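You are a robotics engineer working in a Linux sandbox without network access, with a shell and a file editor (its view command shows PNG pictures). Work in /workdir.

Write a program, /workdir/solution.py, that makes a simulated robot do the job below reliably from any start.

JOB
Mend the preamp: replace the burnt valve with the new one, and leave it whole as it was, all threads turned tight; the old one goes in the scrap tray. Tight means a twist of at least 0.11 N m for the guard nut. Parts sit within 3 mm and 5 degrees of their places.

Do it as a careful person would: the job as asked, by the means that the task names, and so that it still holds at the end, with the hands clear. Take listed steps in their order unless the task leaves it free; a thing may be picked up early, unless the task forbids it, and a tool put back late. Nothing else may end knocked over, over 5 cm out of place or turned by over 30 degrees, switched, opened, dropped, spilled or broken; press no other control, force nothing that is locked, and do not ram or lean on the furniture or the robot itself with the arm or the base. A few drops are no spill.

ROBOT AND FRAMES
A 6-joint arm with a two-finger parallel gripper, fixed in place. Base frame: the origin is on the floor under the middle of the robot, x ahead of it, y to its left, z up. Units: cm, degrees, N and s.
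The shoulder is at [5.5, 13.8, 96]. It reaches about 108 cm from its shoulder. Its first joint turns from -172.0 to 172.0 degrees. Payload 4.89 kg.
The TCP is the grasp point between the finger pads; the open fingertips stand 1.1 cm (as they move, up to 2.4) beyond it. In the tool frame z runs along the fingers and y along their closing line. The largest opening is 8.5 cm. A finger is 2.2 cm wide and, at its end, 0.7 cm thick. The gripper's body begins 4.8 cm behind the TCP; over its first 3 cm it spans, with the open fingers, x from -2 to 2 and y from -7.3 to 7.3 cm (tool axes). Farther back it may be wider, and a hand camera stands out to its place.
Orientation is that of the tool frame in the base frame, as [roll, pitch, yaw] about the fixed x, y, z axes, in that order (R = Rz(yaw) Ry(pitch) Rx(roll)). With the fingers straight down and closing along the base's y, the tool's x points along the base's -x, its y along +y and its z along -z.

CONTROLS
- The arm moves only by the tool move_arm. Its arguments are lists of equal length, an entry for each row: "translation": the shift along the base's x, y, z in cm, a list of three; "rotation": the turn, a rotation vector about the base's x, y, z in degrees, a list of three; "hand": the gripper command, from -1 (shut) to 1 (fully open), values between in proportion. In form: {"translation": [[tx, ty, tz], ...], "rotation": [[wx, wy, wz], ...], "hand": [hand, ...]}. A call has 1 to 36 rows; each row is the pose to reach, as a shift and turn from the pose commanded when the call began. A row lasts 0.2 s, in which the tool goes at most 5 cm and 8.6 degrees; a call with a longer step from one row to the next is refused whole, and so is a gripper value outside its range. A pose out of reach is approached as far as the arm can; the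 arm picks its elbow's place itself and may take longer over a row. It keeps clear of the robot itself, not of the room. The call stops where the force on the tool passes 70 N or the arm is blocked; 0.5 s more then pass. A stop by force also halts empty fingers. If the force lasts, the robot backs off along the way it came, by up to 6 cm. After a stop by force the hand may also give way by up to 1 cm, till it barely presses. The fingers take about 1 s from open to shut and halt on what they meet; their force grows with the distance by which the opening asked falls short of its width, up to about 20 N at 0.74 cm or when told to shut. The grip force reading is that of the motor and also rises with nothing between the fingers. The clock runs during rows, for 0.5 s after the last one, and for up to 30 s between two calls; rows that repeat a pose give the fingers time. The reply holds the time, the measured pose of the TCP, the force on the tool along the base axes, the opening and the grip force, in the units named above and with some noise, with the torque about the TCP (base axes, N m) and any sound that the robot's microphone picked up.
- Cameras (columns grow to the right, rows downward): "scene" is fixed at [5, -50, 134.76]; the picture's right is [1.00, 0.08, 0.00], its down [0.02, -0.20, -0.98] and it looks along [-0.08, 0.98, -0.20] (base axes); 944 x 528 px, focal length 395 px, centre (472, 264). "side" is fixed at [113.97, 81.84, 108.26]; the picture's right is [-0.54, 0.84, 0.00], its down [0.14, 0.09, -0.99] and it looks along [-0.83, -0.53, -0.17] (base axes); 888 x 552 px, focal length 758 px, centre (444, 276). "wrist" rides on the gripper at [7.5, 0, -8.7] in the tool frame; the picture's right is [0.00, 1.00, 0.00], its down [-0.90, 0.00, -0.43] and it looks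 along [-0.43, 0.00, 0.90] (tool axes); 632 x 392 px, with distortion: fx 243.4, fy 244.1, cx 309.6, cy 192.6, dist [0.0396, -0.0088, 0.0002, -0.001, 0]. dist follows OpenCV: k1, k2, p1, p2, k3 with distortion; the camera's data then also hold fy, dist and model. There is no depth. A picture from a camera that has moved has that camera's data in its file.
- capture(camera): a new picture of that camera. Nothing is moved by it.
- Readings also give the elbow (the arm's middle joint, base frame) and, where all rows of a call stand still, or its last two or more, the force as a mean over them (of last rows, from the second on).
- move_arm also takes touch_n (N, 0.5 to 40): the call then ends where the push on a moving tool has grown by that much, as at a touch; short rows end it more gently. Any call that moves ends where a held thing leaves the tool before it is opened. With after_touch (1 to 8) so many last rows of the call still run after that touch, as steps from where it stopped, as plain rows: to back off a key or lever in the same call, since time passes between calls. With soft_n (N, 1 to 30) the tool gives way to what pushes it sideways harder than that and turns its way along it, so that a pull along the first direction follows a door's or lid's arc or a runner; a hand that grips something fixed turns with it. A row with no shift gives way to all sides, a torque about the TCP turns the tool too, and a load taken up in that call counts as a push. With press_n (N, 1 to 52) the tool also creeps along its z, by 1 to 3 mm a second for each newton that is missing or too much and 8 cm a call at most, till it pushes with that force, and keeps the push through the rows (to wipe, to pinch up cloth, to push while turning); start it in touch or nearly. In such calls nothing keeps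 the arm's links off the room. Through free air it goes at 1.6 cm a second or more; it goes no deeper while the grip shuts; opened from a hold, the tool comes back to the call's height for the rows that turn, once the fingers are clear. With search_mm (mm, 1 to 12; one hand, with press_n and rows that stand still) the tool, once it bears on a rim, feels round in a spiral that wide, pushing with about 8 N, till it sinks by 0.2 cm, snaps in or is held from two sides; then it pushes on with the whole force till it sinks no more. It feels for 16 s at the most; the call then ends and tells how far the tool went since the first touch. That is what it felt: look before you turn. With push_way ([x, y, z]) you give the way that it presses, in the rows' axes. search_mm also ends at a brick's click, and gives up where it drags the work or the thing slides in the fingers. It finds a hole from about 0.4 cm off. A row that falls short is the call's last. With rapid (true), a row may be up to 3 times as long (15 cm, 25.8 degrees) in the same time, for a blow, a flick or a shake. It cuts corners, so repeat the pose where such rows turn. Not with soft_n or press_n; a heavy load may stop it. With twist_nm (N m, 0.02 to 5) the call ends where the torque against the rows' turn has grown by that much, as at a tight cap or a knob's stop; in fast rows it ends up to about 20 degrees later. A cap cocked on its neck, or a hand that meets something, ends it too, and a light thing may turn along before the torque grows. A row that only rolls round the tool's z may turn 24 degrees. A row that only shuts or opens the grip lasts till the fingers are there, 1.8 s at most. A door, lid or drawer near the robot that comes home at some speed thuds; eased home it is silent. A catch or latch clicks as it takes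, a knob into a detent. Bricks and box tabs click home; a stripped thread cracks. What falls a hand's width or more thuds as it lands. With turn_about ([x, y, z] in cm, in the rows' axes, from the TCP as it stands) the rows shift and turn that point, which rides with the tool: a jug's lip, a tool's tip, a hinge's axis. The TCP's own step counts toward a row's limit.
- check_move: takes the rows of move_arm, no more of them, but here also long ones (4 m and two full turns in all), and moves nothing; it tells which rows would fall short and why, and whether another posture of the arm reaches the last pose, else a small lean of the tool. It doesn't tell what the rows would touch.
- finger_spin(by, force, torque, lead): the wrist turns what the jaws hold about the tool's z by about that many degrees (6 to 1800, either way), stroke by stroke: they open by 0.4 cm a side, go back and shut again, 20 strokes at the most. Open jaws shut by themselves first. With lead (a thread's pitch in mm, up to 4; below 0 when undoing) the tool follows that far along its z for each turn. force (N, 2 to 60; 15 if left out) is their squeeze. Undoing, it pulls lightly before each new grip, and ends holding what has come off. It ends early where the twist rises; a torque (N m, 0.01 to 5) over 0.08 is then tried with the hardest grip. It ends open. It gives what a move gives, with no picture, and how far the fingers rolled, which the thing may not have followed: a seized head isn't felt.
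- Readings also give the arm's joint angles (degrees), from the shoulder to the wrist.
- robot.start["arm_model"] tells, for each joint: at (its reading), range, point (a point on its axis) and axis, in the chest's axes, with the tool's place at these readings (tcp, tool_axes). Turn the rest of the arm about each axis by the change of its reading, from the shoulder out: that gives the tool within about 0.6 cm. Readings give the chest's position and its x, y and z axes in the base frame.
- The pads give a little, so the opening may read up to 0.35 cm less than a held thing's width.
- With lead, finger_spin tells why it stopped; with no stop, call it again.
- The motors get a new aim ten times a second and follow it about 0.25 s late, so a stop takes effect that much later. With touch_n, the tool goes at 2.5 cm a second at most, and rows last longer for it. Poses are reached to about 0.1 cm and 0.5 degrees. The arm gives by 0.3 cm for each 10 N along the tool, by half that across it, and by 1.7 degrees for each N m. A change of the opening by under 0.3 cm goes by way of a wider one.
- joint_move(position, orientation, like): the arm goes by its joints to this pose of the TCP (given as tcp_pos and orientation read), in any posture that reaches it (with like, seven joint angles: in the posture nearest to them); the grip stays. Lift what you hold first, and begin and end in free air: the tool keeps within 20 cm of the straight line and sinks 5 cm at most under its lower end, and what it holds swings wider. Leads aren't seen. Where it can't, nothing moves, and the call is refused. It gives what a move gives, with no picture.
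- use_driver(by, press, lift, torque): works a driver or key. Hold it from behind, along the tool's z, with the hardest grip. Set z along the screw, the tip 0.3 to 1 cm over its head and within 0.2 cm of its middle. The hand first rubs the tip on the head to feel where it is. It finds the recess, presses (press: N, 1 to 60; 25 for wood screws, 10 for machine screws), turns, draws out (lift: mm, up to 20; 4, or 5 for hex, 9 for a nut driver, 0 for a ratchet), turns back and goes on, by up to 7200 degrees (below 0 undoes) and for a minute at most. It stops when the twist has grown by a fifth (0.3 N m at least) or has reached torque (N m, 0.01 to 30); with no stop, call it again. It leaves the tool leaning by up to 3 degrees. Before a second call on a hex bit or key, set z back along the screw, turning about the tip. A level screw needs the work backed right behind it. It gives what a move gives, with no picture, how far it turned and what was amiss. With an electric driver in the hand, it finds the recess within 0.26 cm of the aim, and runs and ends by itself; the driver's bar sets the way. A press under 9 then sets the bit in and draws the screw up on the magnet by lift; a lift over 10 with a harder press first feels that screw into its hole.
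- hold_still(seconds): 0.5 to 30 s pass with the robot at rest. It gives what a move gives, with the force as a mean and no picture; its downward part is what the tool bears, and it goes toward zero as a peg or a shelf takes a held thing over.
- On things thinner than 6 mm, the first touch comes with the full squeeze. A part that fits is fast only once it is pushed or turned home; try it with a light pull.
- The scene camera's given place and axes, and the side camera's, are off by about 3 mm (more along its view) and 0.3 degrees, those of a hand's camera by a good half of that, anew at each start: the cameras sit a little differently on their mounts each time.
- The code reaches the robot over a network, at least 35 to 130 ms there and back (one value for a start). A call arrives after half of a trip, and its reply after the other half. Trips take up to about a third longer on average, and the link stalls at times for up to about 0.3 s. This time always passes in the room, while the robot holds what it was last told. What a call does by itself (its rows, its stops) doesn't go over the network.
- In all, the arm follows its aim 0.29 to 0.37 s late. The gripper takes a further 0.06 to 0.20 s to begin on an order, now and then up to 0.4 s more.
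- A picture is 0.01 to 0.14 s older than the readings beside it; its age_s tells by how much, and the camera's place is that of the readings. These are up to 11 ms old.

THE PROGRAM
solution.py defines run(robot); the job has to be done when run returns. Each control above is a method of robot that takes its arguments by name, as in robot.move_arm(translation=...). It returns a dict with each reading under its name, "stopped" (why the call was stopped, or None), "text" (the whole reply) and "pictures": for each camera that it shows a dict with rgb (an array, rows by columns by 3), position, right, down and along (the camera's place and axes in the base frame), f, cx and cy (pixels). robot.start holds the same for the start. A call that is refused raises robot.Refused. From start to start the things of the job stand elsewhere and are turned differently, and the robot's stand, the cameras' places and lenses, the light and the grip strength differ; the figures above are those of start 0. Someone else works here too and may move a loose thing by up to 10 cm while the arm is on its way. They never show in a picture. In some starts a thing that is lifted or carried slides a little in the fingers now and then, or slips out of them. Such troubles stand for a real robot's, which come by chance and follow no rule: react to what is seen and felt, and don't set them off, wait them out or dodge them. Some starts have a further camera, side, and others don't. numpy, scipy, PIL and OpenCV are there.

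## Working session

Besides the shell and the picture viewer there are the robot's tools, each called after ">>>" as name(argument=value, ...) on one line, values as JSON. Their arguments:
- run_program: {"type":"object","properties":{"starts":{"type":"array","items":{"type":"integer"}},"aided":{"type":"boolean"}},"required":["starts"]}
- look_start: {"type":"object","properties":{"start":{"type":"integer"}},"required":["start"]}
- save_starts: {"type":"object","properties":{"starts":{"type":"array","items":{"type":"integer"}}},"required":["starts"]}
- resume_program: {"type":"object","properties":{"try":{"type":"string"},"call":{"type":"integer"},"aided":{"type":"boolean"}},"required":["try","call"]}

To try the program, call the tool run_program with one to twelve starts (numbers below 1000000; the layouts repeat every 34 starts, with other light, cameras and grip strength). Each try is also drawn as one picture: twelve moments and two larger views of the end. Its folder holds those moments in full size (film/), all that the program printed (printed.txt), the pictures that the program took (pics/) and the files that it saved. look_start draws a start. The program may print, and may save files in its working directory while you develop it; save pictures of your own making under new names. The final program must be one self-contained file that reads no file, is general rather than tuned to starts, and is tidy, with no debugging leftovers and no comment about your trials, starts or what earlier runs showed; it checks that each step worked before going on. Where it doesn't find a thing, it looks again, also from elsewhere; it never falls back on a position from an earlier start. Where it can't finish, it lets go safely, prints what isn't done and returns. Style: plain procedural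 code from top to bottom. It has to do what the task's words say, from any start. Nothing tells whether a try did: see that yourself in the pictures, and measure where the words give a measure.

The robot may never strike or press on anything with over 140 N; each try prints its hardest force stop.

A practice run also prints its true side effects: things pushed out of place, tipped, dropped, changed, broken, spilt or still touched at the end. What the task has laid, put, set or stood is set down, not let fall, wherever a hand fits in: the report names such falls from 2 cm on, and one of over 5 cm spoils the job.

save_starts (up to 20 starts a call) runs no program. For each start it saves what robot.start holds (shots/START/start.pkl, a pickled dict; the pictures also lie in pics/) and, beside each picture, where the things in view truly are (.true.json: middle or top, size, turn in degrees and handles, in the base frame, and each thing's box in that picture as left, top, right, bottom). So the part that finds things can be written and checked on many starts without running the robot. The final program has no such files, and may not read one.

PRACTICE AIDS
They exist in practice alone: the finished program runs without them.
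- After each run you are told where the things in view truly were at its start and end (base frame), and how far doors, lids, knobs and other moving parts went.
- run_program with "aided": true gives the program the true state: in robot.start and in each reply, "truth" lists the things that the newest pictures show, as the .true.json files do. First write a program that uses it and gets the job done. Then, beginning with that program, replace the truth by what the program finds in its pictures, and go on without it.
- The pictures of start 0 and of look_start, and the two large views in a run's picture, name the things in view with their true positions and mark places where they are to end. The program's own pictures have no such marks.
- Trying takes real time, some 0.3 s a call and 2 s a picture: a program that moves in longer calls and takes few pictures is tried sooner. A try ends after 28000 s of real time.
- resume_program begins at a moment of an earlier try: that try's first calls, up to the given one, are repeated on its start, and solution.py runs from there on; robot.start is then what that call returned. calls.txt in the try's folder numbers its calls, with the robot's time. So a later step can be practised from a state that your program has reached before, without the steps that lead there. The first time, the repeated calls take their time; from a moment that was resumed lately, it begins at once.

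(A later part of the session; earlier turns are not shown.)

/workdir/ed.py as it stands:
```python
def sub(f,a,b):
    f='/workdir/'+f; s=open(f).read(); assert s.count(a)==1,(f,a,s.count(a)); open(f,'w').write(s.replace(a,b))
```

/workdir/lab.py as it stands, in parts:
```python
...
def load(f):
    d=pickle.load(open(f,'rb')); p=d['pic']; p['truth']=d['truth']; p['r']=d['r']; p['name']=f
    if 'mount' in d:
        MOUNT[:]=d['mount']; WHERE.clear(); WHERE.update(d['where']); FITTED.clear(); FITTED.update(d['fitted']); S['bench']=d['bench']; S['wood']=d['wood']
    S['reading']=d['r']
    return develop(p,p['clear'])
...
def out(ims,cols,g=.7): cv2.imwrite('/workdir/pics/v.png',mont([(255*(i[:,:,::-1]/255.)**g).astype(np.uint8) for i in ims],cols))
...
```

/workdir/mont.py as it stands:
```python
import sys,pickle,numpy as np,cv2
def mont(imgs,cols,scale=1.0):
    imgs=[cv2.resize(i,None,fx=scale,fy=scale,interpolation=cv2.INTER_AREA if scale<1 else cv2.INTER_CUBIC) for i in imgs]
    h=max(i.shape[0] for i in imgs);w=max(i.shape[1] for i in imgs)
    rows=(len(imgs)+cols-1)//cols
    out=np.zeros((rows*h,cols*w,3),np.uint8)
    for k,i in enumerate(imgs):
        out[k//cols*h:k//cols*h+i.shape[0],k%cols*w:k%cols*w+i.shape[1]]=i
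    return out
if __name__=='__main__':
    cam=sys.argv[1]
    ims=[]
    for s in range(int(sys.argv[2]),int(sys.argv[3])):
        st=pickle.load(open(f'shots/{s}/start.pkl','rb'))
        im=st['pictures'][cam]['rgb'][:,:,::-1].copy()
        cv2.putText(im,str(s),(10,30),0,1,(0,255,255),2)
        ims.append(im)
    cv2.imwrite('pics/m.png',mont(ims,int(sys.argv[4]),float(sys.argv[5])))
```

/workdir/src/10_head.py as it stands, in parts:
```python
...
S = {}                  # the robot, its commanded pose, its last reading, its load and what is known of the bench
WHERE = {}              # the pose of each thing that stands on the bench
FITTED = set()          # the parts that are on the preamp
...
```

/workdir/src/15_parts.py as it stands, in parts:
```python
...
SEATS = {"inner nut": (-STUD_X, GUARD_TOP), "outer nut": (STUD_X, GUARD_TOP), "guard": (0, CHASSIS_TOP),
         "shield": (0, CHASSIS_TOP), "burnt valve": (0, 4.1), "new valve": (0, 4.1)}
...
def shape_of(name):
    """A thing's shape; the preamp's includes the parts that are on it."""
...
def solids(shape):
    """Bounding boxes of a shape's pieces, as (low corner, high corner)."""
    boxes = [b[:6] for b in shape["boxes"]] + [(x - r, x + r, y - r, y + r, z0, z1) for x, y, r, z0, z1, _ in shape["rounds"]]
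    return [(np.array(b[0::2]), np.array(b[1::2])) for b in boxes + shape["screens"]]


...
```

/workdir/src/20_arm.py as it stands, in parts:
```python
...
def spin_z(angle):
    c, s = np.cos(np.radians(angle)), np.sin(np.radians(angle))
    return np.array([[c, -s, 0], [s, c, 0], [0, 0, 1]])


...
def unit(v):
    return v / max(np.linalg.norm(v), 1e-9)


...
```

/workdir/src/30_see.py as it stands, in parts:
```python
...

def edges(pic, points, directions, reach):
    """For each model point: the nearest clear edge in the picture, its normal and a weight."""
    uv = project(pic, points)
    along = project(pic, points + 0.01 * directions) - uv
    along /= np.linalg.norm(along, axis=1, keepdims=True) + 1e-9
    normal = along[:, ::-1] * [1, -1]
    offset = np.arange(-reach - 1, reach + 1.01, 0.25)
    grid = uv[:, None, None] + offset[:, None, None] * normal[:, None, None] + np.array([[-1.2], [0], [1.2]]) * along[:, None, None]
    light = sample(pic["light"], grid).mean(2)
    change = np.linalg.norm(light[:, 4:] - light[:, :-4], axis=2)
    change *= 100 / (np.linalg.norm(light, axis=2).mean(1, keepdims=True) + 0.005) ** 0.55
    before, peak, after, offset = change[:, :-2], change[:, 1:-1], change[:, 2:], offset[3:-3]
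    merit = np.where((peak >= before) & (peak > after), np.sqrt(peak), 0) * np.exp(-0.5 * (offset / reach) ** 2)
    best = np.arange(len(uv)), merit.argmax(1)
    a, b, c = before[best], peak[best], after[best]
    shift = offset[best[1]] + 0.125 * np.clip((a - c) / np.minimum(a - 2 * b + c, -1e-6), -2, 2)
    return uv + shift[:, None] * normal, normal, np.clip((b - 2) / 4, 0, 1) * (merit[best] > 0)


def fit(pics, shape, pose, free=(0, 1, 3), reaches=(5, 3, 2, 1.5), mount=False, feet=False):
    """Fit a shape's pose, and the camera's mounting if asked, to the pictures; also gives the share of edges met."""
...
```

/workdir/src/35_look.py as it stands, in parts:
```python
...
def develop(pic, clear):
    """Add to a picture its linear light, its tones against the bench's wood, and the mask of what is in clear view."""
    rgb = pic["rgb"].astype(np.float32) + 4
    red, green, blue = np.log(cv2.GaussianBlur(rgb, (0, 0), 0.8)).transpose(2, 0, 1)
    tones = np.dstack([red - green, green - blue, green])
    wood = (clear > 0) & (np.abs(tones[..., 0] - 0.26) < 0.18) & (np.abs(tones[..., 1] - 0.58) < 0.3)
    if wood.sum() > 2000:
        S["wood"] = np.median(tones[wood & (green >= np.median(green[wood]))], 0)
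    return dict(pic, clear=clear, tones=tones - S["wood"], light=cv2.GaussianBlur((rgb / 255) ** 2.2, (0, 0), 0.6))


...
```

```bash
cd /workdir && python3 - <<'EOF'
from ed import sub
sub('src/30_see.py','''    change = np.linalg.norm(light[:, 4:] - light[:, :-4], axis=2)
    change *= 100 /''','''    change = light[:, 4:] - light[:, :-4]
    change = np.linalg.norm(change - SHADE * (change @ pic["hue"])[..., None] * pic["hue"], axis=2)
    change *= GAIN /''')
sub('src/30_see.py','def edges(','SHADE, GAIN = 0.75, 250\n\n\ndef edges(')
sub('src/35_look.py','''    return dict(pic, clear=clear, tones=tones - S["wood"], light''','''    hue = unit(np.exp(2.2 * np.array([S["wood"][0], 0, -S["wood"][1]])))
    return dict(pic, clear=clear, tones=tones - S["wood"], hue=hue, light''')
EOF
cat > t16.py <<'EOF'
from lab import *
import sys,re
def shp(mode):
    sh=shape_of('preamp'); 
    FT=set(FITTED); keep={n for n in FT if 'nut' in n or (n=='guard' and len([m for m in FT if 'nut' in m])==2)}
    FITTED.intersection_update(keep); base=shape_of('preamp'); FITTED.update(FT)
    for n in FT-keep:
        x,z=SEATS[n]; base['screens']+=[np.array([lo[0]+x,hi[0]+x,lo[1],hi[1],lo[2]+z,hi[2]+z]) for lo,hi in solids(shape_of(n))]
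    studs=[np.array([x,0,RS,3.9,11.3,ES]) for x in(-3.6,3.6)]
    if mode!='ch':
        base['screens']=[s for s in base['screens'] if s[3]>.3]; base['rounds']+=studs
    if mode=='st':
        base['screens']+=[b[:6] for b in base['boxes']]; base['boxes']=[]; base['holes']=[]; base['rounds']=studs
    return base
RS,ES=.2,.05
def pairs(run):
    L=open(f'runs/{run}/log.txt').read().split('\n'); out=[]; last=[]
    for l in L:
        m=re.search(r'pic (\d+_preamp)',l)
        if m: last.append(m.group(1))
        if 'inspect preamp -> [' in l: out.append([f'runs/{run}/{k}.pkl' for k in last[-2:]])
    return out
if __name__=='__main__':
  for run in('026_start1','026_start13','026_start18'):
    for pr in pairs(run)[:(7 if run=='026_start1' else 99)]:
        ps=[load(f) for f in pr]; 
        if pr==pairs(run)[0]: ref=WHERE['preamp'].copy()
        line=f"{pr[0][5:20]} {''.join(sorted(n[0] for n in FITTED)):5}"
        for SH,G,mode,re_ in((0,100,'ch',(3,2,1.5)),(.75,250,'ch',(8,5,3,2,1.5)),(.9,300,'ch',(8,5,3,2,1.5)),(0,100,'st',(3,2,1.5))):
            import lab; lab.SHADE,lab.GAIN=SH,G
            pose,m=fit(ps,shp(mode),ref,reaches=re_); d=(pose-ref)[:3]@spin_z(ref[3])
            line+=f" | {d[0]:5.2f} {d[1]:5.2f} {pose[3]-ref[3]:5.2f} m{m:.2f}"
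        print(line)
EOF
python3 t16.py
```

```text
026_start1/015_ bgios | -0.01  0.01  0.04 m0.87 | -0.00  0.01  0.05 m0.91 |  0.01  0.01  0.05 m0.85 | -0.12  0.03 -0.28 m0.54
026_start1/019_ bgis  |  0.01  0.01  0.05 m0.95 |  0.01  0.01  0.06 m0.97 |  0.02  0.02  0.06 m0.90 | -0.00 -0.05  0.29 m0.74
026_start1/023_ bgs   |  0.01 -0.01  0.05 m0.99 | -0.20 -0.01  0.07 m0.98 | -0.20 -0.00  0.06 m0.91 | -0.02 -0.03 -0.42 m0.92
026_start1/027_ bs    | -0.18  0.02 -0.02 m0.88 | -0.18  0.03 -0.34 m0.70 | -0.01  0.02 -0.00 m0.92 | -0.06  0.06  0.33 m0.94
026_start1/031_ b     | -0.00  0.01 -0.02 m0.91 | -0.01  0.01 -0.06 m0.85 |  0.02  0.02 -0.04 m0.94 | -0.04  0.03  0.18 m0.83
026_start1/036_       |  0.02  0.01  0.04 m0.93 |  0.01  0.01  0.04 m0.96 |  0.01  0.01  0.02 m0.94 | -0.03  0.03  0.46 m0.82
026_start1/040_ n     | -0.01 -0.01  0.01 m0.90 | -0.17  0.01 -0.54 m0.62 | -0.21 -0.01  0.01 m0.91 | -0.04  0.01  0.33 m0.88
026_start13/015 bgios | -0.01 -0.02 -0.01 m0.71 | -0.01 -0.02  0.05 m0.81 | -0.01 -0.03  0.03 m0.77 | -0.06  0.07  0.17 m0.35
026_start13/019 bgis  |  0.00 -0.02  0.07 m0.80 |  0.00 -0.02  0.11 m0.83 |  0.01 -0.02  0.15 m0.71 |  0.03 -0.06  0.37 m0.67
026_start13/023 bgs   | -0.03 -0.03  0.15 m0.77 | -0.03 -0.03  0.15 m0.75 | -0.03 -0.04  0.11 m0.68 |  0.01  0.00 -0.53 m0.83
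026_start13/027 bs    | -0.03 -0.02  0.05 m0.60 | -0.03 -0.02  0.05 m0.64 | -0.02 -0.02  0.05 m0.65 |  0.02  0.03  0.26 m0.72
026_start13/031 b     | -0.03  0.01  0.22 m0.66 | -0.03  0.00  0.21 m0.67 | -0.02 -0.02  0.04 m0.65 | -0.01  0.05 -0.12 m0.85
026_start13/036       | -0.01  0.00  0.11 m0.75 | -0.01 -0.00  0.11 m0.74 | -0.01 -0.00  0.12 m0.71 |  0.00  0.07 -0.04 m0.88
026_start13/040 n     | -0.03 -0.02  0.14 m0.63 | -0.03 -0.02  0.15 m0.66 | -0.03  0.01  0.36 m0.68 |  0.00 -0.02  0.54 m0.84
026_start13/045 ns    | -0.00 -0.02  0.10 m0.66 | -0.00 -0.02  0.07 m0.73 |  0.00 -0.02  0.03 m0.73 |  0.00  0.04  0.19 m0.82
026_start13/050 gns   | -0.05 -0.01  0.07 m0.80 | -0.05 -0.01  0.04 m0.79 | -0.03 -0.03 -0.08 m0.71 | -0.02  0.01 -0.52 m0.86
026_start13/054 gns   | -0.03 -0.04  0.02 m0.86 | -0.03 -0.03  0.02 m0.84 | -0.03 -0.03  0.03 m0.76 |  0.03 -0.01 -0.68 m0.94
026_start13/059 gins  | -0.00 -0.03  0.08 m0.84 | -0.00 -0.03  0.08 m0.82 |  0.01 -0.04  0.11 m0.70 |  0.05  0.01 -0.93 m0.64
026_start13/063 gins  | -0.01 -0.04 -0.03 m0.84 | -0.01 -0.04 -0.01 m0.81 |  0.01 -0.04  0.01 m0.67 |  0.01  0.01 -1.02 m0.66
026_start18/015 bgios |  0.02 -0.01  0.06 m0.72 |  0.02 -0.01  0.08 m0.78 |  0.02 -0.01  0.10 m0.76 | -0.09  0.04  0.09 m0.53
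026_start18/019 bgis  |  0.02 -0.03  0.13 m0.92 |  0.03 -0.02  0.12 m0.89 |  0.04 -0.02  0.11 m0.77 | -0.03 -0.00 -1.37 m0.60
026_start18/023 bgs   | -0.03 -0.01  0.08 m0.92 | -0.02 -0.01  0.10 m0.92 |  0.01 -0.00  0.09 m0.82 |  0.00 -0.04 -0.26 m0.91
026_start18/027 bs    | -0.03 -0.02  0.08 m0.76 | -0.02 -0.02  0.09 m0.87 |  0.01 -0.02  0.09 m0.83 | -0.01 -0.06 -0.84 m0.77
026_start18/031 b     | -0.09 -0.02  0.08 m0.68 | -0.01 -0.02  0.11 m0.83 |  0.02 -0.01  0.10 m0.87 |  0.02  0.00  0.55 m0.90
026_start18/036       | -0.01 -0.00  0.02 m0.77 | -0.01 -0.00  0.04 m0.88 |  0.01 -0.00  0.04 m0.88 |  0.02  0.02  0.52 m0.78
026_start18/040 n     | -0.06 -0.04  0.15 m0.73 | -0.03 -0.04  0.10 m0.85 |  0.03 -0.04  0.14 m0.85 |  0.01 -0.01  0.45 m0.82
026_start18/045 ns    | -0.02  0.00  0.12 m0.73 | -0.00 -0.00  0.09 m0.84 |  0.03 -0.00  0.14 m0.81 | -0.03  0.03  0.82 m0.91
026_start18/050 gns   | -0.11  0.01  0.14 m0.93 | -0.10  0.01  0.14 m0.89 | -0.07  0.01  0.17 m0.80 | -0.09 -0.02 -0.13 m0.81
026_start18/055 gins  | -0.06 -0.00  0.16 m0.89 | -0.06 -0.00  0.15 m0.88 | -0.05 -0.00  0.15 m0.78 | -0.10 -0.10  0.95 m0.59
```

```bash
cd /workdir && ls && wc -l src/*.py && cat src/10_head.py src/15_parts.py src/20_arm.py
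```

```text
__pycache__
dev
ed.py
lab.py
mk.sh
mont.py
pics
runs
shots
solution.py
src
start0
t1.py
t10.py
t11.py
t12.py
t13.py
t14.py
t15.py
t16.py
t2.py
t3.py
t4.py
t5.py
t6.py
t7.py
t8.py
t9.py
tab.py
v.py
v2.py
v3.py
vis.py
   25 src/10_head.py
   95 src/15_parts.py
  164 src/20_arm.py
  127 src/30_see.py
   66 src/35_look.py
  195 src/40_find.py
  183 src/50_hold.py
  182 src/60_job.py
 1037 total
"""Replace the burnt valve of the preamp, working from the wrist camera and from touch.

Lengths are in cm and angles in degrees. A pose is [x, y, z of the foot, yaw].
"""
from itertools import permutations, product

import cv2
import numpy as np
from scipy.optimize import least_squares
from scipy.spatial.transform import Rotation

UP = np.array([0.0, 0.0, 1.0])
S = {}                  # the robot, its commanded pose, its last reading, its load and what is known of the bench
WHERE = {}              # the pose of each thing that stands on the bench
FITTED = set()          # the parts that are on the preamp
MOUNT = np.zeros(6)     # correction to the wrist camera's given place and axes


class GiveUp(Exception):
    """A step could not be done."""


class Dropped(Exception):
    """The load has left the fingers."""


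# ---------------------------------------------------------------- the things

CHASSIS_TOP, GUARD_TOP, STUD_TOP, NUT_TOP, STUD_X = 3.9, 10.5, 11.3, 11.7, 3.6
HOLE_SPACING, HOLDER_FLOOR, TRAY_FLOOR = 4.4, 0.6, 0.4
# Shapes, each from its own foot. The preamp's origin is under its socket, the holder's under its valve.
# Box: x0, x1, y0, y1, z0, z1, edge radius. Round: x, y, radius, z0, z1, edge radius. Hole: x, y, radius, z.
# A screen is a box that takes up room but has no edges to go by.
SHAPES = {
    "chassis": dict(boxes=[(-11.99, 4.99, -3.99, 3.99, 0, CHASSIS_TOP, 0.25)],
                    rounds=[(0, 0, 1.13, CHASSIS_TOP, 4.7, 0.05)], holes=[(0, 0, 0.68, 4.68)],
                    screens=[(-11.6, -6.6, -2.7, 2.7, CHASSIS_TOP, 9)]),
    "stud": dict(screens=[(-0.25, 0.25, -0.25, 0.25, CHASSIS_TOP, STUD_TOP)]),
    "guard": dict(boxes=[(-4.6, 4.6, -2.4, 2.4, 0, 6.61, 0)], holes=[(-STUD_X, 0, 0.28, 6.6), (STUD_X, 0, 0.28, 6.6)]),
    "nut": dict(rounds=[(0, 0, 0.82, 0, 1.2, 0.01)], holes=[(0, 0, 0.28, 1.2)]),
    "shield": dict(rounds=[(0, 0, 1.43, 0, 5.8, 0.1)], holes=[(0, 0, 0.49, 5.78)]),
    "valve": dict(screens=[(-1.05, 1.05, -1.05, 1.05, 0, 5.2)]),
    "holder": dict(boxes=[(-1.8, 6.2, -1.8, 1.8, 0, 1.2, 0.02)], holes=[(HOLE_SPACING, 0, 0.66, 1.2)],
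                   screens=[(-1, 1, -1, 1, 1.2, 5.8)]),
    "tray": dict(boxes=[(-4.75, 4.75, -3.75, 3.75, 0, 2.2, 0.1)]),
}
# Where each part's foot belongs on the preamp: x, z.
SEATS = {"inner nut": (-STUD_X, GUARD_TOP), "outer nut": (STUD_X, GUARD_TOP), "guard": (0, CHASSIS_TOP),
         "shield": (0, CHASSIS_TOP), "burnt valve": (0, 4.1), "new valve": (0, 4.1)}
# From a part's foot: its width, the TCP's height in the grip and the height of the face that meets the preamp first.
# From its seat: how high it stands when it has missed, and when it has gone on. Last, the push that sends it home.
PARTS = {
    "nut": dict(width=1.7, grip=2.6, lead=0, missed=0.8, on=0.5, push=3),
    "guard": dict(width=4.8, grip=5.9, lead=6.5, missed=0.95, on=0, push=5),
    "shield": dict(width=2.9, grip=5.6, lead=0, missed=0.8, on=0, push=5),
    "valve": dict(width=2.1, grip=4.9, lead=0, missed=0.6, on=0, push=9),
}
# Ranges of log(red/green), log(green/blue) and log(green), each less that of the bench's wood.
COLOURS = {
    "red": ((0.15, 2), (-0.8, -0.1), (-3, -0.3)),
    "blue": ((-2, -0.5), (-2, -0.55), (-2, 0.3)),
    "pale": ((-0.28, -0.1), (-0.5, -0.22), (-0.5, 1)),
    "dark": ((-0.32, -0.1), (-0.65, -0.25), (-3, -0.55)),
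    "steel": ((-0.38, -0.12), (-0.75, -0.27), (-2, 1)),
    "brass": ((-0.2, 0.25), (0.13, 2), (-2, 1)),
    "wood": ((-0.09, 0.09), (-0.16, 0.12), (-1.0, 0.4)),
}
# The face by which a thing is spotted: colour, length, width, height, and its middle from the thing's origin.
LOOKS = {
    "preamp": ("red", 17, 8, CHASSIS_TOP, np.array([-3.5, 0, 0])),
    "guard": ("dark", 9.2, 4.8, 6.6, np.zeros(3)),
    "shield": ("steel", 2.9, 2.9, 5.8, np.zeros(3)),
    "nut": ("brass", 1.7, 1.7, 1.2, np.zeros(3)),
    "holder": ("pale", 8, 3.6, 1.2, np.array([HOLE_SPACING / 2, 0, 0])),
    "tray": ("blue", 9.5, 7.5, 1.6, np.zeros(3)),
}


def kind(name):
    return name.split()[-1]


def shape_of(name):
    """A thing's shape; the preamp's includes the parts that are on it."""
    pieces = [(kind(name), 0, 0)]
    if name == "preamp":
        pieces = [("chassis", 0, 0), ("stud", -STUD_X, 0), ("stud", STUD_X, 0)]
        pieces += [(kind(part), *SEATS[part]) for part in sorted(FITTED)]
    whole = dict(boxes=[], rounds=[], holes=[], screens=[])
    for piece, x, z in pieces:
        shifts = dict(boxes=(x, x, 0, 0, z, z, 0), rounds=(x, 0, 0, z, z, 0), holes=(x, 0, 0, z), screens=(x, x, 0, 0, z, z))
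        for form, items in SHAPES[piece].items():
            whole[form] += [np.add(item, shifts[form]) for item in items]
    return whole


def solids(shape):
    """Bounding boxes of a shape's pieces, as (low corner, high corner)."""
    boxes = [b[:6] for b in shape["boxes"]] + [(x - r, x + r, y - r, y + r, z0, z1) for x, y, r, z0, z1, _ in shape["rounds"]]
    return [(np.array(b[0::2]), np.array(b[1::2])) for b in boxes + shape["screens"]]


def placed(points, pose):
    return points @ spin_z(pose[3]).T + pose[:3]


def seat(name):
    """The pose at which a part belongs on the preamp."""
    x, z = SEATS[name]
    return np.r_[placed(np.array([x, 0, z]), WHERE["preamp"]), WHERE["preamp"][3]]


def hand_solids(narrow, wide):
    """The fingers, their links, the body and the camera as boxes in the tool frame, over a range of openings."""
    boxes, tip = [], np.interp(narrow, (3, 5.5, 8.5), (2.4, 2, 1.2))
    for side in (-1, 1):
        boxes += [((-1.15, side * narrow / 2, tip - 3.8), (1.15, side * (wide / 2 + 0.9), tip)),
                  ((-2, side * min(narrow / 2, 2.5), -4.8), (2, side * (wide / 2 + 3), tip - 3.8))]
    return boxes + [((-2, -7.3, -7.8), (2, 7.3, -4.8)), ((-4, -7.3, -14), (4, 7.3, -7.8)), ((-6.5, -2.5, -14), (10, 2.5, -8))]


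# ---------------------------------------------------------------- the arm

def turn(vector):
    return Rotation.from_rotvec(vector, degrees=True).as_matrix()


def turn_vector(R):
    return Rotation.from_matrix(R).as_rotvec(degrees=True)


def spin_z(angle):
    c, s = np.cos(np.radians(angle)), np.sin(np.radians(angle))
    return np.array([[c, -s, 0], [s, c, 0], [0, 0, 1]])


def wrap(angle, period=360):
    return (angle + period / 2) % period - period / 2


def unit(v):
    return v / max(np.linalg.norm(v), 1e-9)


def pointing(yaw, lean=0.0):
    """Tool axes with the fingers down; a positive lean raises the camera."""
    return spin_z(yaw) @ np.diag([-1.0, 1.0, -1.0]) @ turn([0, lean, 0])


def measured():
    r = S["reading"]
    return np.array(r["tcp_pos"], float), Rotation.from_euler("xyz", r["orientation"], degrees=True).as_matrix()


def note(reading):
    """Keep a reply, and take the measured pose as the commanded one."""
    S["reading"] = reading
    S["p"], S["R"] = measured()
    return reading


def learn_arm(start):
    """Link lengths from the arm's description."""
    model = start["arm_model"]
    point, axis = np.array(model["point"]), np.array(model["axis"])
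    S["base"] = np.array(start["chest position"]) + point[0]
    S["span"] = sum(np.linalg.norm(np.cross(point[b] - point[a], axis[1])) for a, b in ((1, 3), (3, 4)))
    S["side"] = (point[6] - point[0]) @ axis[1]
    S["wrist"] = (point[4] - point[6]) @ axis[5]
    S["hand"] = (np.array(model["tcp"]) - point[5]) @ axis[6]


def posture(p, R):
    """Spare reach, first joint and last joint for a tool pose."""
    w = p - S["hand"] * R[:, 2] - S["base"]
    first = np.arctan2(w[1], w[0]) - np.arcsin(min(S["side"] / np.hypot(w[0], w[1]), 1))
    across = np.array([-np.sin(first), np.cos(first), 0])
    back = unit(np.cross(across, R[:, 2]))
    spare = S["span"] - np.linalg.norm(w + S["wrist"] * back - S["side"] * across)
    return spare, np.degrees(first), np.degrees(np.arctan2(-back @ R[:, 1], back @ R[:, 0]))


def reachable(p, R, spare=0.5):
    left, _, last = posture(p, R)
    return left > spare and abs(last) < 168


def outward(p):
    return unit((p - S["base"]) * [1, 1, 0])


def within_reach(p, R):
    """The point, drawn toward the base as far as it lies out of reach."""
    while posture(p, R)[0] < 0.1:
        p = p - 0.05 * outward(p)
    return p


def tilt_and_yaw(p, R):
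    """Split tool axes into a tilt and a yaw that the last joint can reach without passing its stop."""
    tilt = unit(np.cross(-UP, R[:, 2])) * np.degrees(np.arccos(np.clip(-R[2, 2], -1, 1)))
    level = turn(-tilt) @ R
    _, first, last = posture(p, R)
    return tilt, first - last + wrap(np.degrees(np.arctan2(-level[1, 0], -level[0, 0])) - first + last)


def send(poses, **stops):
    """One call of move_arm through these poses."""
    reading = S["robot"].move_arm(
        translation=[(p - S["p"]).tolist() for p, _ in poses],
        rotation=[turn_vector(R @ S["R"].T).tolist() for _, R in poses],
        hand=[float(np.clip(S["width"] / 4.25 - 1, -1, 1))] * len(poses), **stops)
    note(reading)
    if not reading["stopped"] and np.linalg.norm(poses[-1][0] - S["p"]) < 0.6:
        S["p"], S["R"] = poses[-1]
    if S["load"] and reading["opening"] < PARTS[kind(S["load"])]["width"] - 0.6:
        raise Dropped(S["load"])
    return reading


def move(p=None, R=None, step=3.5, rest=0, **stops):
    """Go straight to a pose; with touch_n, return whether something was touched on the way."""
    p = S["p"] if p is None else np.array(p, float)
    R = S["R"] if R is None else R
    p0, (tilt0, yaw0), (tilt1, yaw1) = S["p"], tilt_and_yaw(S["p"], S["R"]), tilt_and_yaw(p, R)
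    angle = np.hypot(np.linalg.norm(tilt1 - tilt0), yaw1 - yaw0)
    n = int(np.ceil(max(np.linalg.norm(p - p0) / step, angle / 7.5, 1e-6)))
    poses = []
    for f in np.minimum(np.arange(1, n + rest + 1) / n, 1):
        axes = turn(tilt0 + f * (tilt1 - tilt0)) @ pointing(yaw0 + f * (yaw1 - yaw0))
        poses.append((within_reach(p0 + f * (p - p0), axes), axes))
    rows = 20 if angle > 150 else 36
    for k in range(0, len(poses), rows):
        reading = send(poses[k:k + rows], **stops)
        if reading["stopped"]:
            if "touch_n" in stops:
                return True
            raise GiveUp("the arm was stopped: " + reading["stopped"])
    return False


def fingers(width):
    """Set the opening (0 grips) and return the opening that is reached."""
    S["width"] = width
    return send([(S["p"], S["R"])] * 3)["opening"]


def settle(point, R, offset=np.zeros(3), tolerance=0.04):
    """Bring a point of the tool frame to a place, trimming the command till the measured pose agrees."""
    move(point - R @ offset, R, step=1, rest=1)
    for _ in range(6):
        at, axes = measured()
        miss, twist = point - at - axes @ offset, turn_vector(R @ axes.T)
        if np.linalg.norm(miss[:2]) < tolerance and abs(miss[2]) < 0.12 and np.linalg.norm(twist) < 0.5:
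            return
        trim = turn(0.5 * twist)
        move(S["p"] + 0.7 * miss - (trim @ axes - axes) @ offset, trim @ S["R"], rest=1)


def safe_height():
    """Lowest height of the TCP at which the hand and its load pass over the preamp."""
    return S["bench"] + NUT_TOP + 1.2 + (PARTS[kind(S["load"])]["grip"] if S["load"] else 2.4)


def rise():
    if S["p"][2] < safe_height() - 0.3:
        move([*S["p"][:2], safe_height()], step=1.5)


def travel(p, R, rest=0):
    """Rise to a safe height and cross over to the point above p."""
    rise()
    move([*p[:2], max(safe_height(), p[2])], R, rest=rest)


def descend(p, step=0.6, touch_n=4):
    """Go down to p, plumb as far as reach allows; whether something was touched on the way."""
    top = np.r_[p[:2], S["p"][2]]
    while top[2] > p[2] and posture(top, S["R"])[0] < 0.1:
        top[2] -= 0.25
    if top[2] < S["p"][2] and move(top, step=step, touch_n=touch_n):
        return True
    return move(p, step=step, touch_n=touch_n)
```

```bash
cd /workdir && cat src/30_see.py src/35_look.py
```

```text
# ---------------------------------------------------------------- measuring in pictures

def camera(pic):
    """Corrected place and axes of the camera that took a picture."""
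    R = np.array([pic["right"], pic["down"], pic["along"]]).T
    return pic["position"] + R @ MOUNT[:3], R @ turn(MOUNT[3:])


def project(pic, points):
    place, R = camera(pic)
    q = (points - place) @ R
    x, y = (q[..., k] / np.maximum(q[..., 2], 0.1) for k in (0, 1))
    k1, k2, p1, p2, k3 = pic["dist"]
    s = np.minimum(x * x + y * y, 4)
    gain = 1 + s * (k1 + s * (k2 + s * k3))
    return np.stack([pic["f"] * (x * gain + 2 * p1 * x * y + p2 * (s + 2 * x * x)) + pic["cx"],
                     pic["fy"] * (y * gain + 2 * p2 * x * y + p1 * (s + 2 * y * y)) + pic["cy"]], -1)


def ray(pic, uv):
    """Direction of sight through a pixel, scaled to drop by one."""
    xy = (np.array(uv) - [pic["cx"], pic["cy"]]) / [pic["f"], pic["fy"]]
    s = xy @ xy
    direction = camera(pic)[1] @ np.r_[xy / (1 + s * (pic["dist"][0] + s * pic["dist"][1])), 1]
    return direction / max(-direction[2], 0.05)


def sample(image, uv):
    flat = uv.reshape(len(uv), -1, 2).astype(np.float32)
    values = cv2.remap(image, flat[..., 0], flat[..., 1], cv2.INTER_LINEAR if image.ndim == 2 else cv2.INTER_CUBIC)
    return values.reshape(uv.shape[:-1] + image.shape[2:])


def eye_of(pic, pose):
    """The camera's place in a thing's own frame."""
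    return (camera(pic)[0] - pose[:3]) @ spin_z(pose[3])


def in_sight(shape, eye, points, owner):
    """Which points are hidden by no piece of the shape, other than the one that they lie on."""
    seen = np.ones(len(points), bool)
    for index, (low, high) in enumerate(solids(shape)):
        ends = (np.array([low - [0.1, 0.1, -0.1], high + [0.1, 0.1, -0.1]])[:, None] - points) / (eye - points + 1e-9)
        enter, leave = ends.min(0).max(1), ends.max(0).min(1)
        seen &= (owner == index) | (leave < np.maximum(enter, 0))
    return seen


def outline(shape, eye, feet=False):
    """Points and directions of the edges that stand out when a shape is seen from the eye."""
    rims, pieces = [], []
    angle = np.arange(36) * np.pi / 18
    circle = np.stack([np.cos(angle), np.sin(angle), 0 * angle], 1)
    for x0, x1, y0, y1, z0, z1, radius in shape["boxes"]:
        xs, ys = np.arange(x0 + 0.4, x1 - 0.35, 0.25), np.arange(y0 + 0.4, y1 - 0.35, 0.25)
        rim = np.array([(x, y, z1, 0, n, 0) for x in xs for y, n in ((y0, -1), (y1, 1))]
                       + [(x, y, z1, n, 0, 0) for y in ys for x, n in ((x0, -1), (x1, 1))])
        rims.append((rim[:, :3], rim[:, 3:], z0, radius))
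    for x, y, r, z0, z1, radius in shape["rounds"]:
        rims.append(([x, y, z1] + r * circle, circle, z0, radius))
    for index, (points, normals, z0, radius) in enumerate(rims):
        facing = ((eye - points) * normals).sum(1)
        sight = (eye[2] - points[:, 2:]) * normals - facing[:, None] * UP
        rounded = points + radius * (sight / np.linalg.norm(sight, axis=1, keepdims=True) - normals - UP)
        pieces.append((index, rounded[facing < 0], normals[facing < 0]))
        if feet:
            pieces.append((index, (points * [1, 1, 0] + z0 * UP)[facing > 0], normals[facing > 0]))
    pieces += [(-1, [x, y, z] + r * circle[::3], circle[::3]) for x, y, r, z in shape["holes"]]
    owner = np.concatenate([np.full(len(points), index) for index, points, _ in pieces])
    points, normals = (np.vstack([piece[k] for piece in pieces]) for k in (1, 2))
    seen = in_sight(shape, eye, points, owner)
    return points[seen], np.cross(UP, normals[seen])


SHADE, GAIN = 0.75, 250


def edges(pic, points, directions, reach):
    """For each model point: the nearest clear edge in the picture, its normal and a weight."""
    uv = project(pic, points)
    along = project(pic, points + 0.01 * directions) - uv
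    along /= np.linalg.norm(along, axis=1, keepdims=True) + 1e-9
    normal = along[:, ::-1] * [1, -1]
    offset = np.arange(-reach - 1, reach + 1.01, 0.25)
    grid = uv[:, None, None] + offset[:, None, None] * normal[:, None, None] + np.array([[-1.2], [0], [1.2]]) * along[:, None, None]
    light = sample(pic["light"], grid).mean(2)
    change = light[:, 4:] - light[:, :-4]
    change = np.linalg.norm(change - SHADE * (change @ pic["hue"])[..., None] * pic["hue"], axis=2)
    change *= GAIN / (np.linalg.norm(light, axis=2).mean(1, keepdims=True) + 0.005) ** 0.55
    before, peak, after, offset = change[:, :-2], change[:, 1:-1], change[:, 2:], offset[3:-3]
    merit = np.where((peak >= before) & (peak > after), np.sqrt(peak), 0) * np.exp(-0.5 * (offset / reach) ** 2)
    best = np.arange(len(uv)), merit.argmax(1)
    a, b, c = before[best], peak[best], after[best]
    shift = offset[best[1]] + 0.125 * np.clip((a - c) / np.minimum(a - 2 * b + c, -1e-6), -2, 2)
    return uv + shift[:, None] * normal, normal, np.clip((b - 2) / 4, 0, 1) * (merit[best] > 0)


def fit(pics, shape, pose, free=(0, 1, 3), reaches=(5, 3, 2, 1.5), mount=False, feet=False):
    """Fit a shape's pose, and the camera's mounting if asked, to the pictures; also gives the share of edges met."""
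    pose, free = np.array(pose, float), list(free)
    for reach in reaches:
        found = []
        for pic in pics:
            points, directions = outline(shape, eye_of(pic, pose), feet)
            clear = sample(pic["clear"], project(pic, placed(points, pose))[None])[0] > 0
            if clear.any():
                points, directions = points[clear], directions[clear] @ spin_z(pose[3]).T
                found.append((pic, points, *edges(pic, placed(points, pose), directions, reach)))
        if sum(len(item[1]) for item in found) < 12:
            return pose, 0.0
        weight = np.concatenate([item[4] for item in found])

        def misses(values):
            pose[free] = values[:len(free)]
            if mount:
                MOUNT[:] = values[len(free):]
            return np.concatenate([((project(pic, placed(points, pose)) - uv) * normal).sum(1) for pic, points, uv, normal, _ in found])

        start = np.r_[pose[free], MOUNT if mount else []]
        rest = np.r_[pose[free], np.zeros(6 * mount)]
        solution = least_squares(lambda change: np.r_[weight * misses(start + change), 0.5 * (start + change - rest)],
                                 0 * start, loss="cauchy", f_scale=reach / 4, max_nfev=8)
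        left = misses(start + solution.x)
    S["dbg"] = found, left
    return pose, np.mean(weight * (np.abs(left) < 0.7))


# ---------------------------------------------------------------- taking pictures

def corners(low, high):
    return np.array(list(product(*zip(low, high))), float)


def develop(pic, clear):
    """Add to a picture its linear light, its tones against the bench's wood, and the mask of what is in clear view."""
    rgb = pic["rgb"].astype(np.float32) + 4
    red, green, blue = np.log(cv2.GaussianBlur(rgb, (0, 0), 0.8)).transpose(2, 0, 1)
    tones = np.dstack([red - green, green - blue, green])
    wood = (clear > 0) & (np.abs(tones[..., 0] - 0.26) < 0.18) & (np.abs(tones[..., 1] - 0.58) < 0.3)
    if wood.sum() > 2000:
        S["wood"] = np.median(tones[wood & (green >= np.median(green[wood]))], 0)
    hue = unit(np.exp(2.2 * np.array([S["wood"][0], 0, -S["wood"][1]])))
    return dict(pic, clear=clear, tones=tones - S["wood"], hue=hue, light=cv2.GaussianBlur((rgb / 255) ** 2.2, (0, 0), 0.6))


def look(wanted=None):
    """A picture from the wrist, with a mask over the hand, its load and the things that may hide the wanted one."""
    pic = S["robot"].capture(camera="wrist")["pictures"]["wrist"]
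    (at, axes), opening = measured(), S["reading"]["opening"]
    hulls = [at + corners(*box) @ axes.T for box in hand_solids(opening, opening)[:5]]
    if S["load"]:
        hulls += [at + (S["foot"] + corners(*box) @ S["upright"].T) @ axes.T for box in solids(shape_of(S["load"]))]
    if wanted != "preamp":
        hulls += [placed(corners(*box), WHERE[name]) for name in set(WHERE) - {wanted} for box in solids(shape_of(name))]
    clear = np.ones(pic["rgb"].shape[:2], np.uint8)
    for hull in hulls:
        cv2.fillConvexPoly(clear, cv2.convexHull(np.clip(project(pic, hull), -5000, 5000).astype(np.int32)), 0)
    return develop(pic, cv2.erode(clear, np.ones((7, 7)), borderValue=0))


def viewpoint(target, yaws, ahead, height):
    """The tool pose that puts the target that far to the camera's side, at the first of the yaws that reach allows."""
    choices = []
    for rank, yaw in enumerate(yaws):
        R = pointing(yaw)
        wish = np.r_[target[:2], max(safe_height(), S["bench"] + height)] - ahead * R[:, 0]
        p = within_reach(wish + 0.3 * outward(wish), R) - 0.3 * outward(wish)
        off = (wish - p) @ R
        choices.append((0.4 * rank + abs(off[0]) + 0.3 * abs(off[1]) + 100 * (not reachable(p, R, 0)), rank, p, R))
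    return min(choices)[2:]


def look_at(name, target, yaws, ahead=7.5, height=0.0):
    travel(*viewpoint(target, yaws, ahead, height), rest=2)
    return look(name)


def heading():
    """The tool's present yaw, followed by ever more different ones."""
    return tilt_and_yaw(S["p"], S["R"])[1] + np.array([0, 30, -30, 60, -60, 90, -90, 120, -120, 150, -150, 180])


def look_outs(name):
    """Pictures of the bench from high up, from one place after another."""
    if not S["load"] and S["width"] < 8.5:
        fingers(8.5)
    for bearing, distance in ((35, 76), (15, 70), (55, 70), (35, 60), (45, 80), (-10, 66)):
        place = S["base"] + spin_z(bearing) @ [distance, 0, 14]
        move([*S["p"][:2], max(S["p"][2], place[2] - 8)], step=2.5)
        move(place, pointing(bearing), rest=2)
        yield look(name)
```

```bash
cd /workdir && cat src/40_find.py
```

```text
# ---------------------------------------------------------------- finding things

def coloured(pic, colour):
    low, high = np.array(COLOURS[colour]).T
    return (((pic["tones"] > low) & (pic["tones"] < high)).all(2) & (pic["clear"] > 0)).astype(np.float32)


def level_grid(centre, half, cell):
    """Points of a level square round the centre; rows follow y and columns x."""
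    x, y = np.meshgrid(*[np.arange(-half, half + cell / 2, cell)] * 2)
    return np.dstack([x, y, 0 * x]) + centre


def share(pic, colour, points, pose):
    """Of these points of a thing that are in clear view, the part that shows this colour; a half if none is in view."""
    uv = project(pic, placed(np.array(points, float), pose))[None]
    return (sample(coloured(pic, colour), uv).sum() + 1) / (sample(pic["clear"], uv).sum() + 2) if len(points) else 0.5


def patches(pic, name, count=3):
    """Poses at which a patch of the thing's colour and size shows in a picture, with their scores."""
    colour, length, width, height, middle = LOOKS[kind(name)]
    cell = min(0.3, width / 8)
    place, R = camera(pic)
    drop = place[2] - S["bench"] - height
    grid = level_grid(place + drop * (R[:, 2] * [0.6, 0.6, 0] - UP), min(1.2 * drop, 50), cell)
    mask = sample(coloured(pic, colour), project(pic, grid))
    stamp = level_grid(np.zeros(3), cell * np.ceil((np.hypot(length, width) / 2 + 1) / cell), cell)
    yaws, scores = np.arange(0, 180, 6) if length > width else [0], []
    for yaw in yaws:
        x, y, _ = np.abs(stamp @ spin_z(yaw)).transpose(2, 0, 1)
        beyond = np.maximum(x - length / 2, y - width / 2) if length > width else np.hypot(x, y) - width / 2
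        inside, band = beyond < 0, (beyond > 0) & (beyond < 1)
        kernel = np.float32(inside / inside.sum() - band / band.sum())
        scores.append(cv2.filter2D(mask, -1, kernel, borderType=cv2.BORDER_CONSTANT))
    score, best, poses = np.max(scores, 0), np.argmax(scores, 0), []
    for _ in range(count):
        at = np.unravel_index(score.argmax(), score.shape)
        if score[at] < 0.15:
            break
        for yaw in yaws[best[at]] + np.array([0, 180] if middle.any() else [0]):
            poses.append((score[at], np.r_[grid[at] - height * UP - spin_z(yaw) @ middle, yaw]))
        score[np.linalg.norm(grid - grid[at], axis=2) < width] = 0
    return poses


def closed_preamps(pic):
    """Poses of the closed preamp, with their merit, from each two brass spots that could be its nuts."""
    mask = cv2.morphologyEx(coloured(pic, "brass").astype(np.uint8), cv2.MORPH_CLOSE, np.ones((3, 3)))
    _, _, stats, centres = cv2.connectedComponentsWithStats(mask)
    spots = [ray(pic, centres[k]) for k in np.argsort(-stats[:, 4])[1:15] if stats[k, 4] >= 8]
    lid = [(x, y, GUARD_TOP) for x in (-1.5, 0, 1.5) for y in (-1.5, 0, 1.5)]
    deck = [(x, y, CHASSIS_TOP) for x in range(-11, 5) for y in (-3.3, 3.3)]
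    found = []
    for a, b in permutations(spots, 2):
        drop = 2 * STUD_X / np.linalg.norm(b - a)
        foot = camera(pic)[0] + drop * (a + b) / 2 - (NUT_TOP - 0.2) * UP
        pose = np.r_[foot, np.degrees(np.arctan2(b[1] - a[1], b[0] - a[0]))]
        if 10 < drop < 70 and share(pic, "dark", lid, pose) > 0.6:
            pose, merit = fit([pic], shape_of("preamp"), pose, free=(0, 1, 2, 3), reaches=(3, 2, 1.5))
            found.append((merit + share(pic, "red", deck, pose), pose))
    return found


def right_way_round(pic, name, pose):
    """A penalty for taking one end of the holder or the preamp for the other."""
    if name == "holder":
        angle = np.arange(24) * np.pi / 12
        ring = np.stack([HOLE_SPACING + 1.05 * np.cos(angle), 1.05 * np.sin(angle), 1.2 + 0 * angle], 1)
        return -sample(pic["tones"], project(pic, placed(ring, pose))[None])[0].std(0).sum()
    if name == "preamp":
        return -share(pic, "red", [(x, y, 8) for x in (-10, -9, -8) for y in (-1, 0, 1)], pose)
    return 0.0


def measure(pics, name, pose, reaches=(5, 3, 2, 1.5)):
    return fit(pics, shape_of(name), pose, free=(0, 1) if kind(name) in ("nut", "shield") else (0, 1, 3), reaches=reaches)


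def sightings(pic, name):
    """Poses at which a picture seems to show a thing, the likeliest first."""
    found = []
    for score, pose in patches(pic, name):
        pose, merit = measure([pic], name, pose, reaches=(6, 4, 2, 1.5))
        if merit > 0.3:
            found.append((score + merit + right_way_round(pic, name, pose), pose))
    return [pose for _, pose in sorted(found, key=lambda item: -item[0])]


def is_there(pic, name, pose, merit):
    """Whether a fitted pose agrees with a picture in its edges and its colour."""
    colour, length, width, height, middle = LOOKS[kind(name)]
    face = middle + level_grid(UP, 0.44, 0.04).reshape(-1, 3) * [length, width, height]
    face = face[in_sight(shape_of(name), eye_of(pic, pose), face, 0)]
    return merit > 0.5 and share(pic, colour, face, pose) > 0.35


def inspect(name, pose, yaws):
    """Measure a thing from close above the pose; None if it is not there."""
    for _ in range(2):
        if name == "preamp":
            pics = [look_at(name, pose, pose[3] + np.array([90, -90, 60, -60, 120, -120]), 6.5, 18),
                    look_at(name, pose, pose[3] + np.array([0, 180]), 5.5, 18)]
        else:
            pics = [look_at(name, placed(LOOKS[kind(name)][4], pose), yaws)]
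        found, merit = measure(pics, name, pose, reaches=(8, 5, 3, 2, 1.5))
        if name == "holder":
            other = np.r_[placed(np.array([HOLE_SPACING, 0, 0]), found), found[3] + 180]
            if right_way_round(pics[0], name, other) > right_way_round(pics[0], name, found):
                found, merit = measure(pics, name, other)
        if not all(is_there(pic, name, found, measure([pic], name, found, reaches=(1.5,))[1]) for pic in pics):
            return None
        if np.linalg.norm(found[:2] - pose[:2]) < 1.5:
            break
        pose = found
    return found


def overviews(name):
    """Pictures in which to seek a thing: round its last place first, if it has one."""
    if name in WHERE:
        for turned in (0, 90, 180):
            yield look_at(name, WHERE[name], heading() + turned, ahead=5, height=28)
    yield from look_outs(name)


def locate(name, yaws=None):
    """Bring a thing's pose up to date; if it is not at its last place, seek it."""
    yaws = heading() if yaws is None else yaws
    last = WHERE.get(name)
    found = None if last is None else inspect(name, last, yaws)
    views, tried = overviews(name), []
    while found is None:
        pic = next(views, None)
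        if pic is None:
            raise GiveUp(f"the {name} was not found")
        for pose in sightings(pic, name)[:2]:
            if found is None and sum(np.linalg.norm(pose[:2] - old[:2]) < 2 for old in tried) < 2:
                tried.append(pose)
                found = inspect(name, pose, yaws)
    if name == "guard":
        found[3] = last[3] + wrap(found[3] - last[3], 180)
    WHERE[name] = found
    return found


def still_there(name):
    """Look from where the hand is, and give the thing's pose if it has stayed at its place."""
    pic = look(name)
    pose, merit = measure([pic], name, WHERE[name], reaches=(3, 2, 1.5))
    return pose if merit > 0.4 and np.linalg.norm(pose[:2] - WHERE[name][:2]) < 0.4 else None


def find_preamp():
    """Find the closed preamp, learn the bench's height from it, and true up the camera's mounting on it."""
    for pic in look_outs("preamp"):
        merit, pose = max(closed_preamps(pic), key=lambda item: item[0], default=(0, None))
        if merit < 0.95:
            continue
        S["bench"] = pose[2] + 1
        pics = [look_at("preamp", pose, pose[3] + np.array([90, -90]), ahead=6, height=27)]
        merit, pose = max(closed_preamps(pics[0]), key=lambda item: item[0], default=(0, None))
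        if merit < 0.95:
            continue
        S["bench"] = pose[2] + 0.5
        for yaw, ahead, height in ((180, 4, 25), (180, 3, 0), (135, 4, 18), (90, 7.5, 0), (45, 4, 18), (0, 4, 25), (0, 3, 0)):
            pics.append(look_at("preamp", pose, pose[3] + yaw + np.array([0, 180]), ahead, height))
        shape = shape_of("preamp")
        pose, _ = fit(pics, shape, pose, reaches=(8, 6, 4, 3), mount=True)
        if min(fit([pic], shape, pose, reaches=(1.5,))[1] for pic in pics) < 0.4:
            MOUNT[:] = 0
            continue
        fingers(0)
        travel(pose[:3], S["R"])
        if move(pose[:3] + (GUARD_TOP + 1.2) * UP, step=0.15, touch_n=2):
            pose[2] = S["bench"] = measured()[0][2] - 2.4 - GUARD_TOP
            WHERE["preamp"], _ = fit(pics, shape, pose, reaches=(6, 4, 3, 2, 1.5, 1.5), mount=True)
        rise()
        fingers(8.5)
        if "preamp" in WHERE:
            return
    raise GiveUp("the preamp was not found")


def bare_bench(pic, grid):
    """For each point of a grid on the bench, how far it is from anything that a picture does not show as plain wood."""
    shade = cv2.GaussianBlur(np.log(pic["rgb"][..., 1].astype(np.float32) + 4), (0, 0), 0.7)
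    dy, dx = np.gradient(shade)
    xx, xy, yy = (cv2.GaussianBlur(product_, (0, 0), 3) for product_ in (dx * dx, dx * dy, dy * dy))
    speckle = np.sqrt(np.maximum((xx + yy) / 2 - np.hypot((xx - yy) / 2, xy), 0))
    plain = cv2.medianBlur((coloured(pic, "wood") * (speckle < 0.008)).astype(np.uint8), 5)
    bare = cv2.copyMakeBorder(sample(plain, project(pic, grid)), 1, 1, 1, 1, cv2.BORDER_CONSTANT, value=0)
    return cv2.distanceTransform(bare, cv2.DIST_L2, 5)[1:-1, 1:-1] * (grid[0, 1, 0] - grid[0, 0, 0])
```

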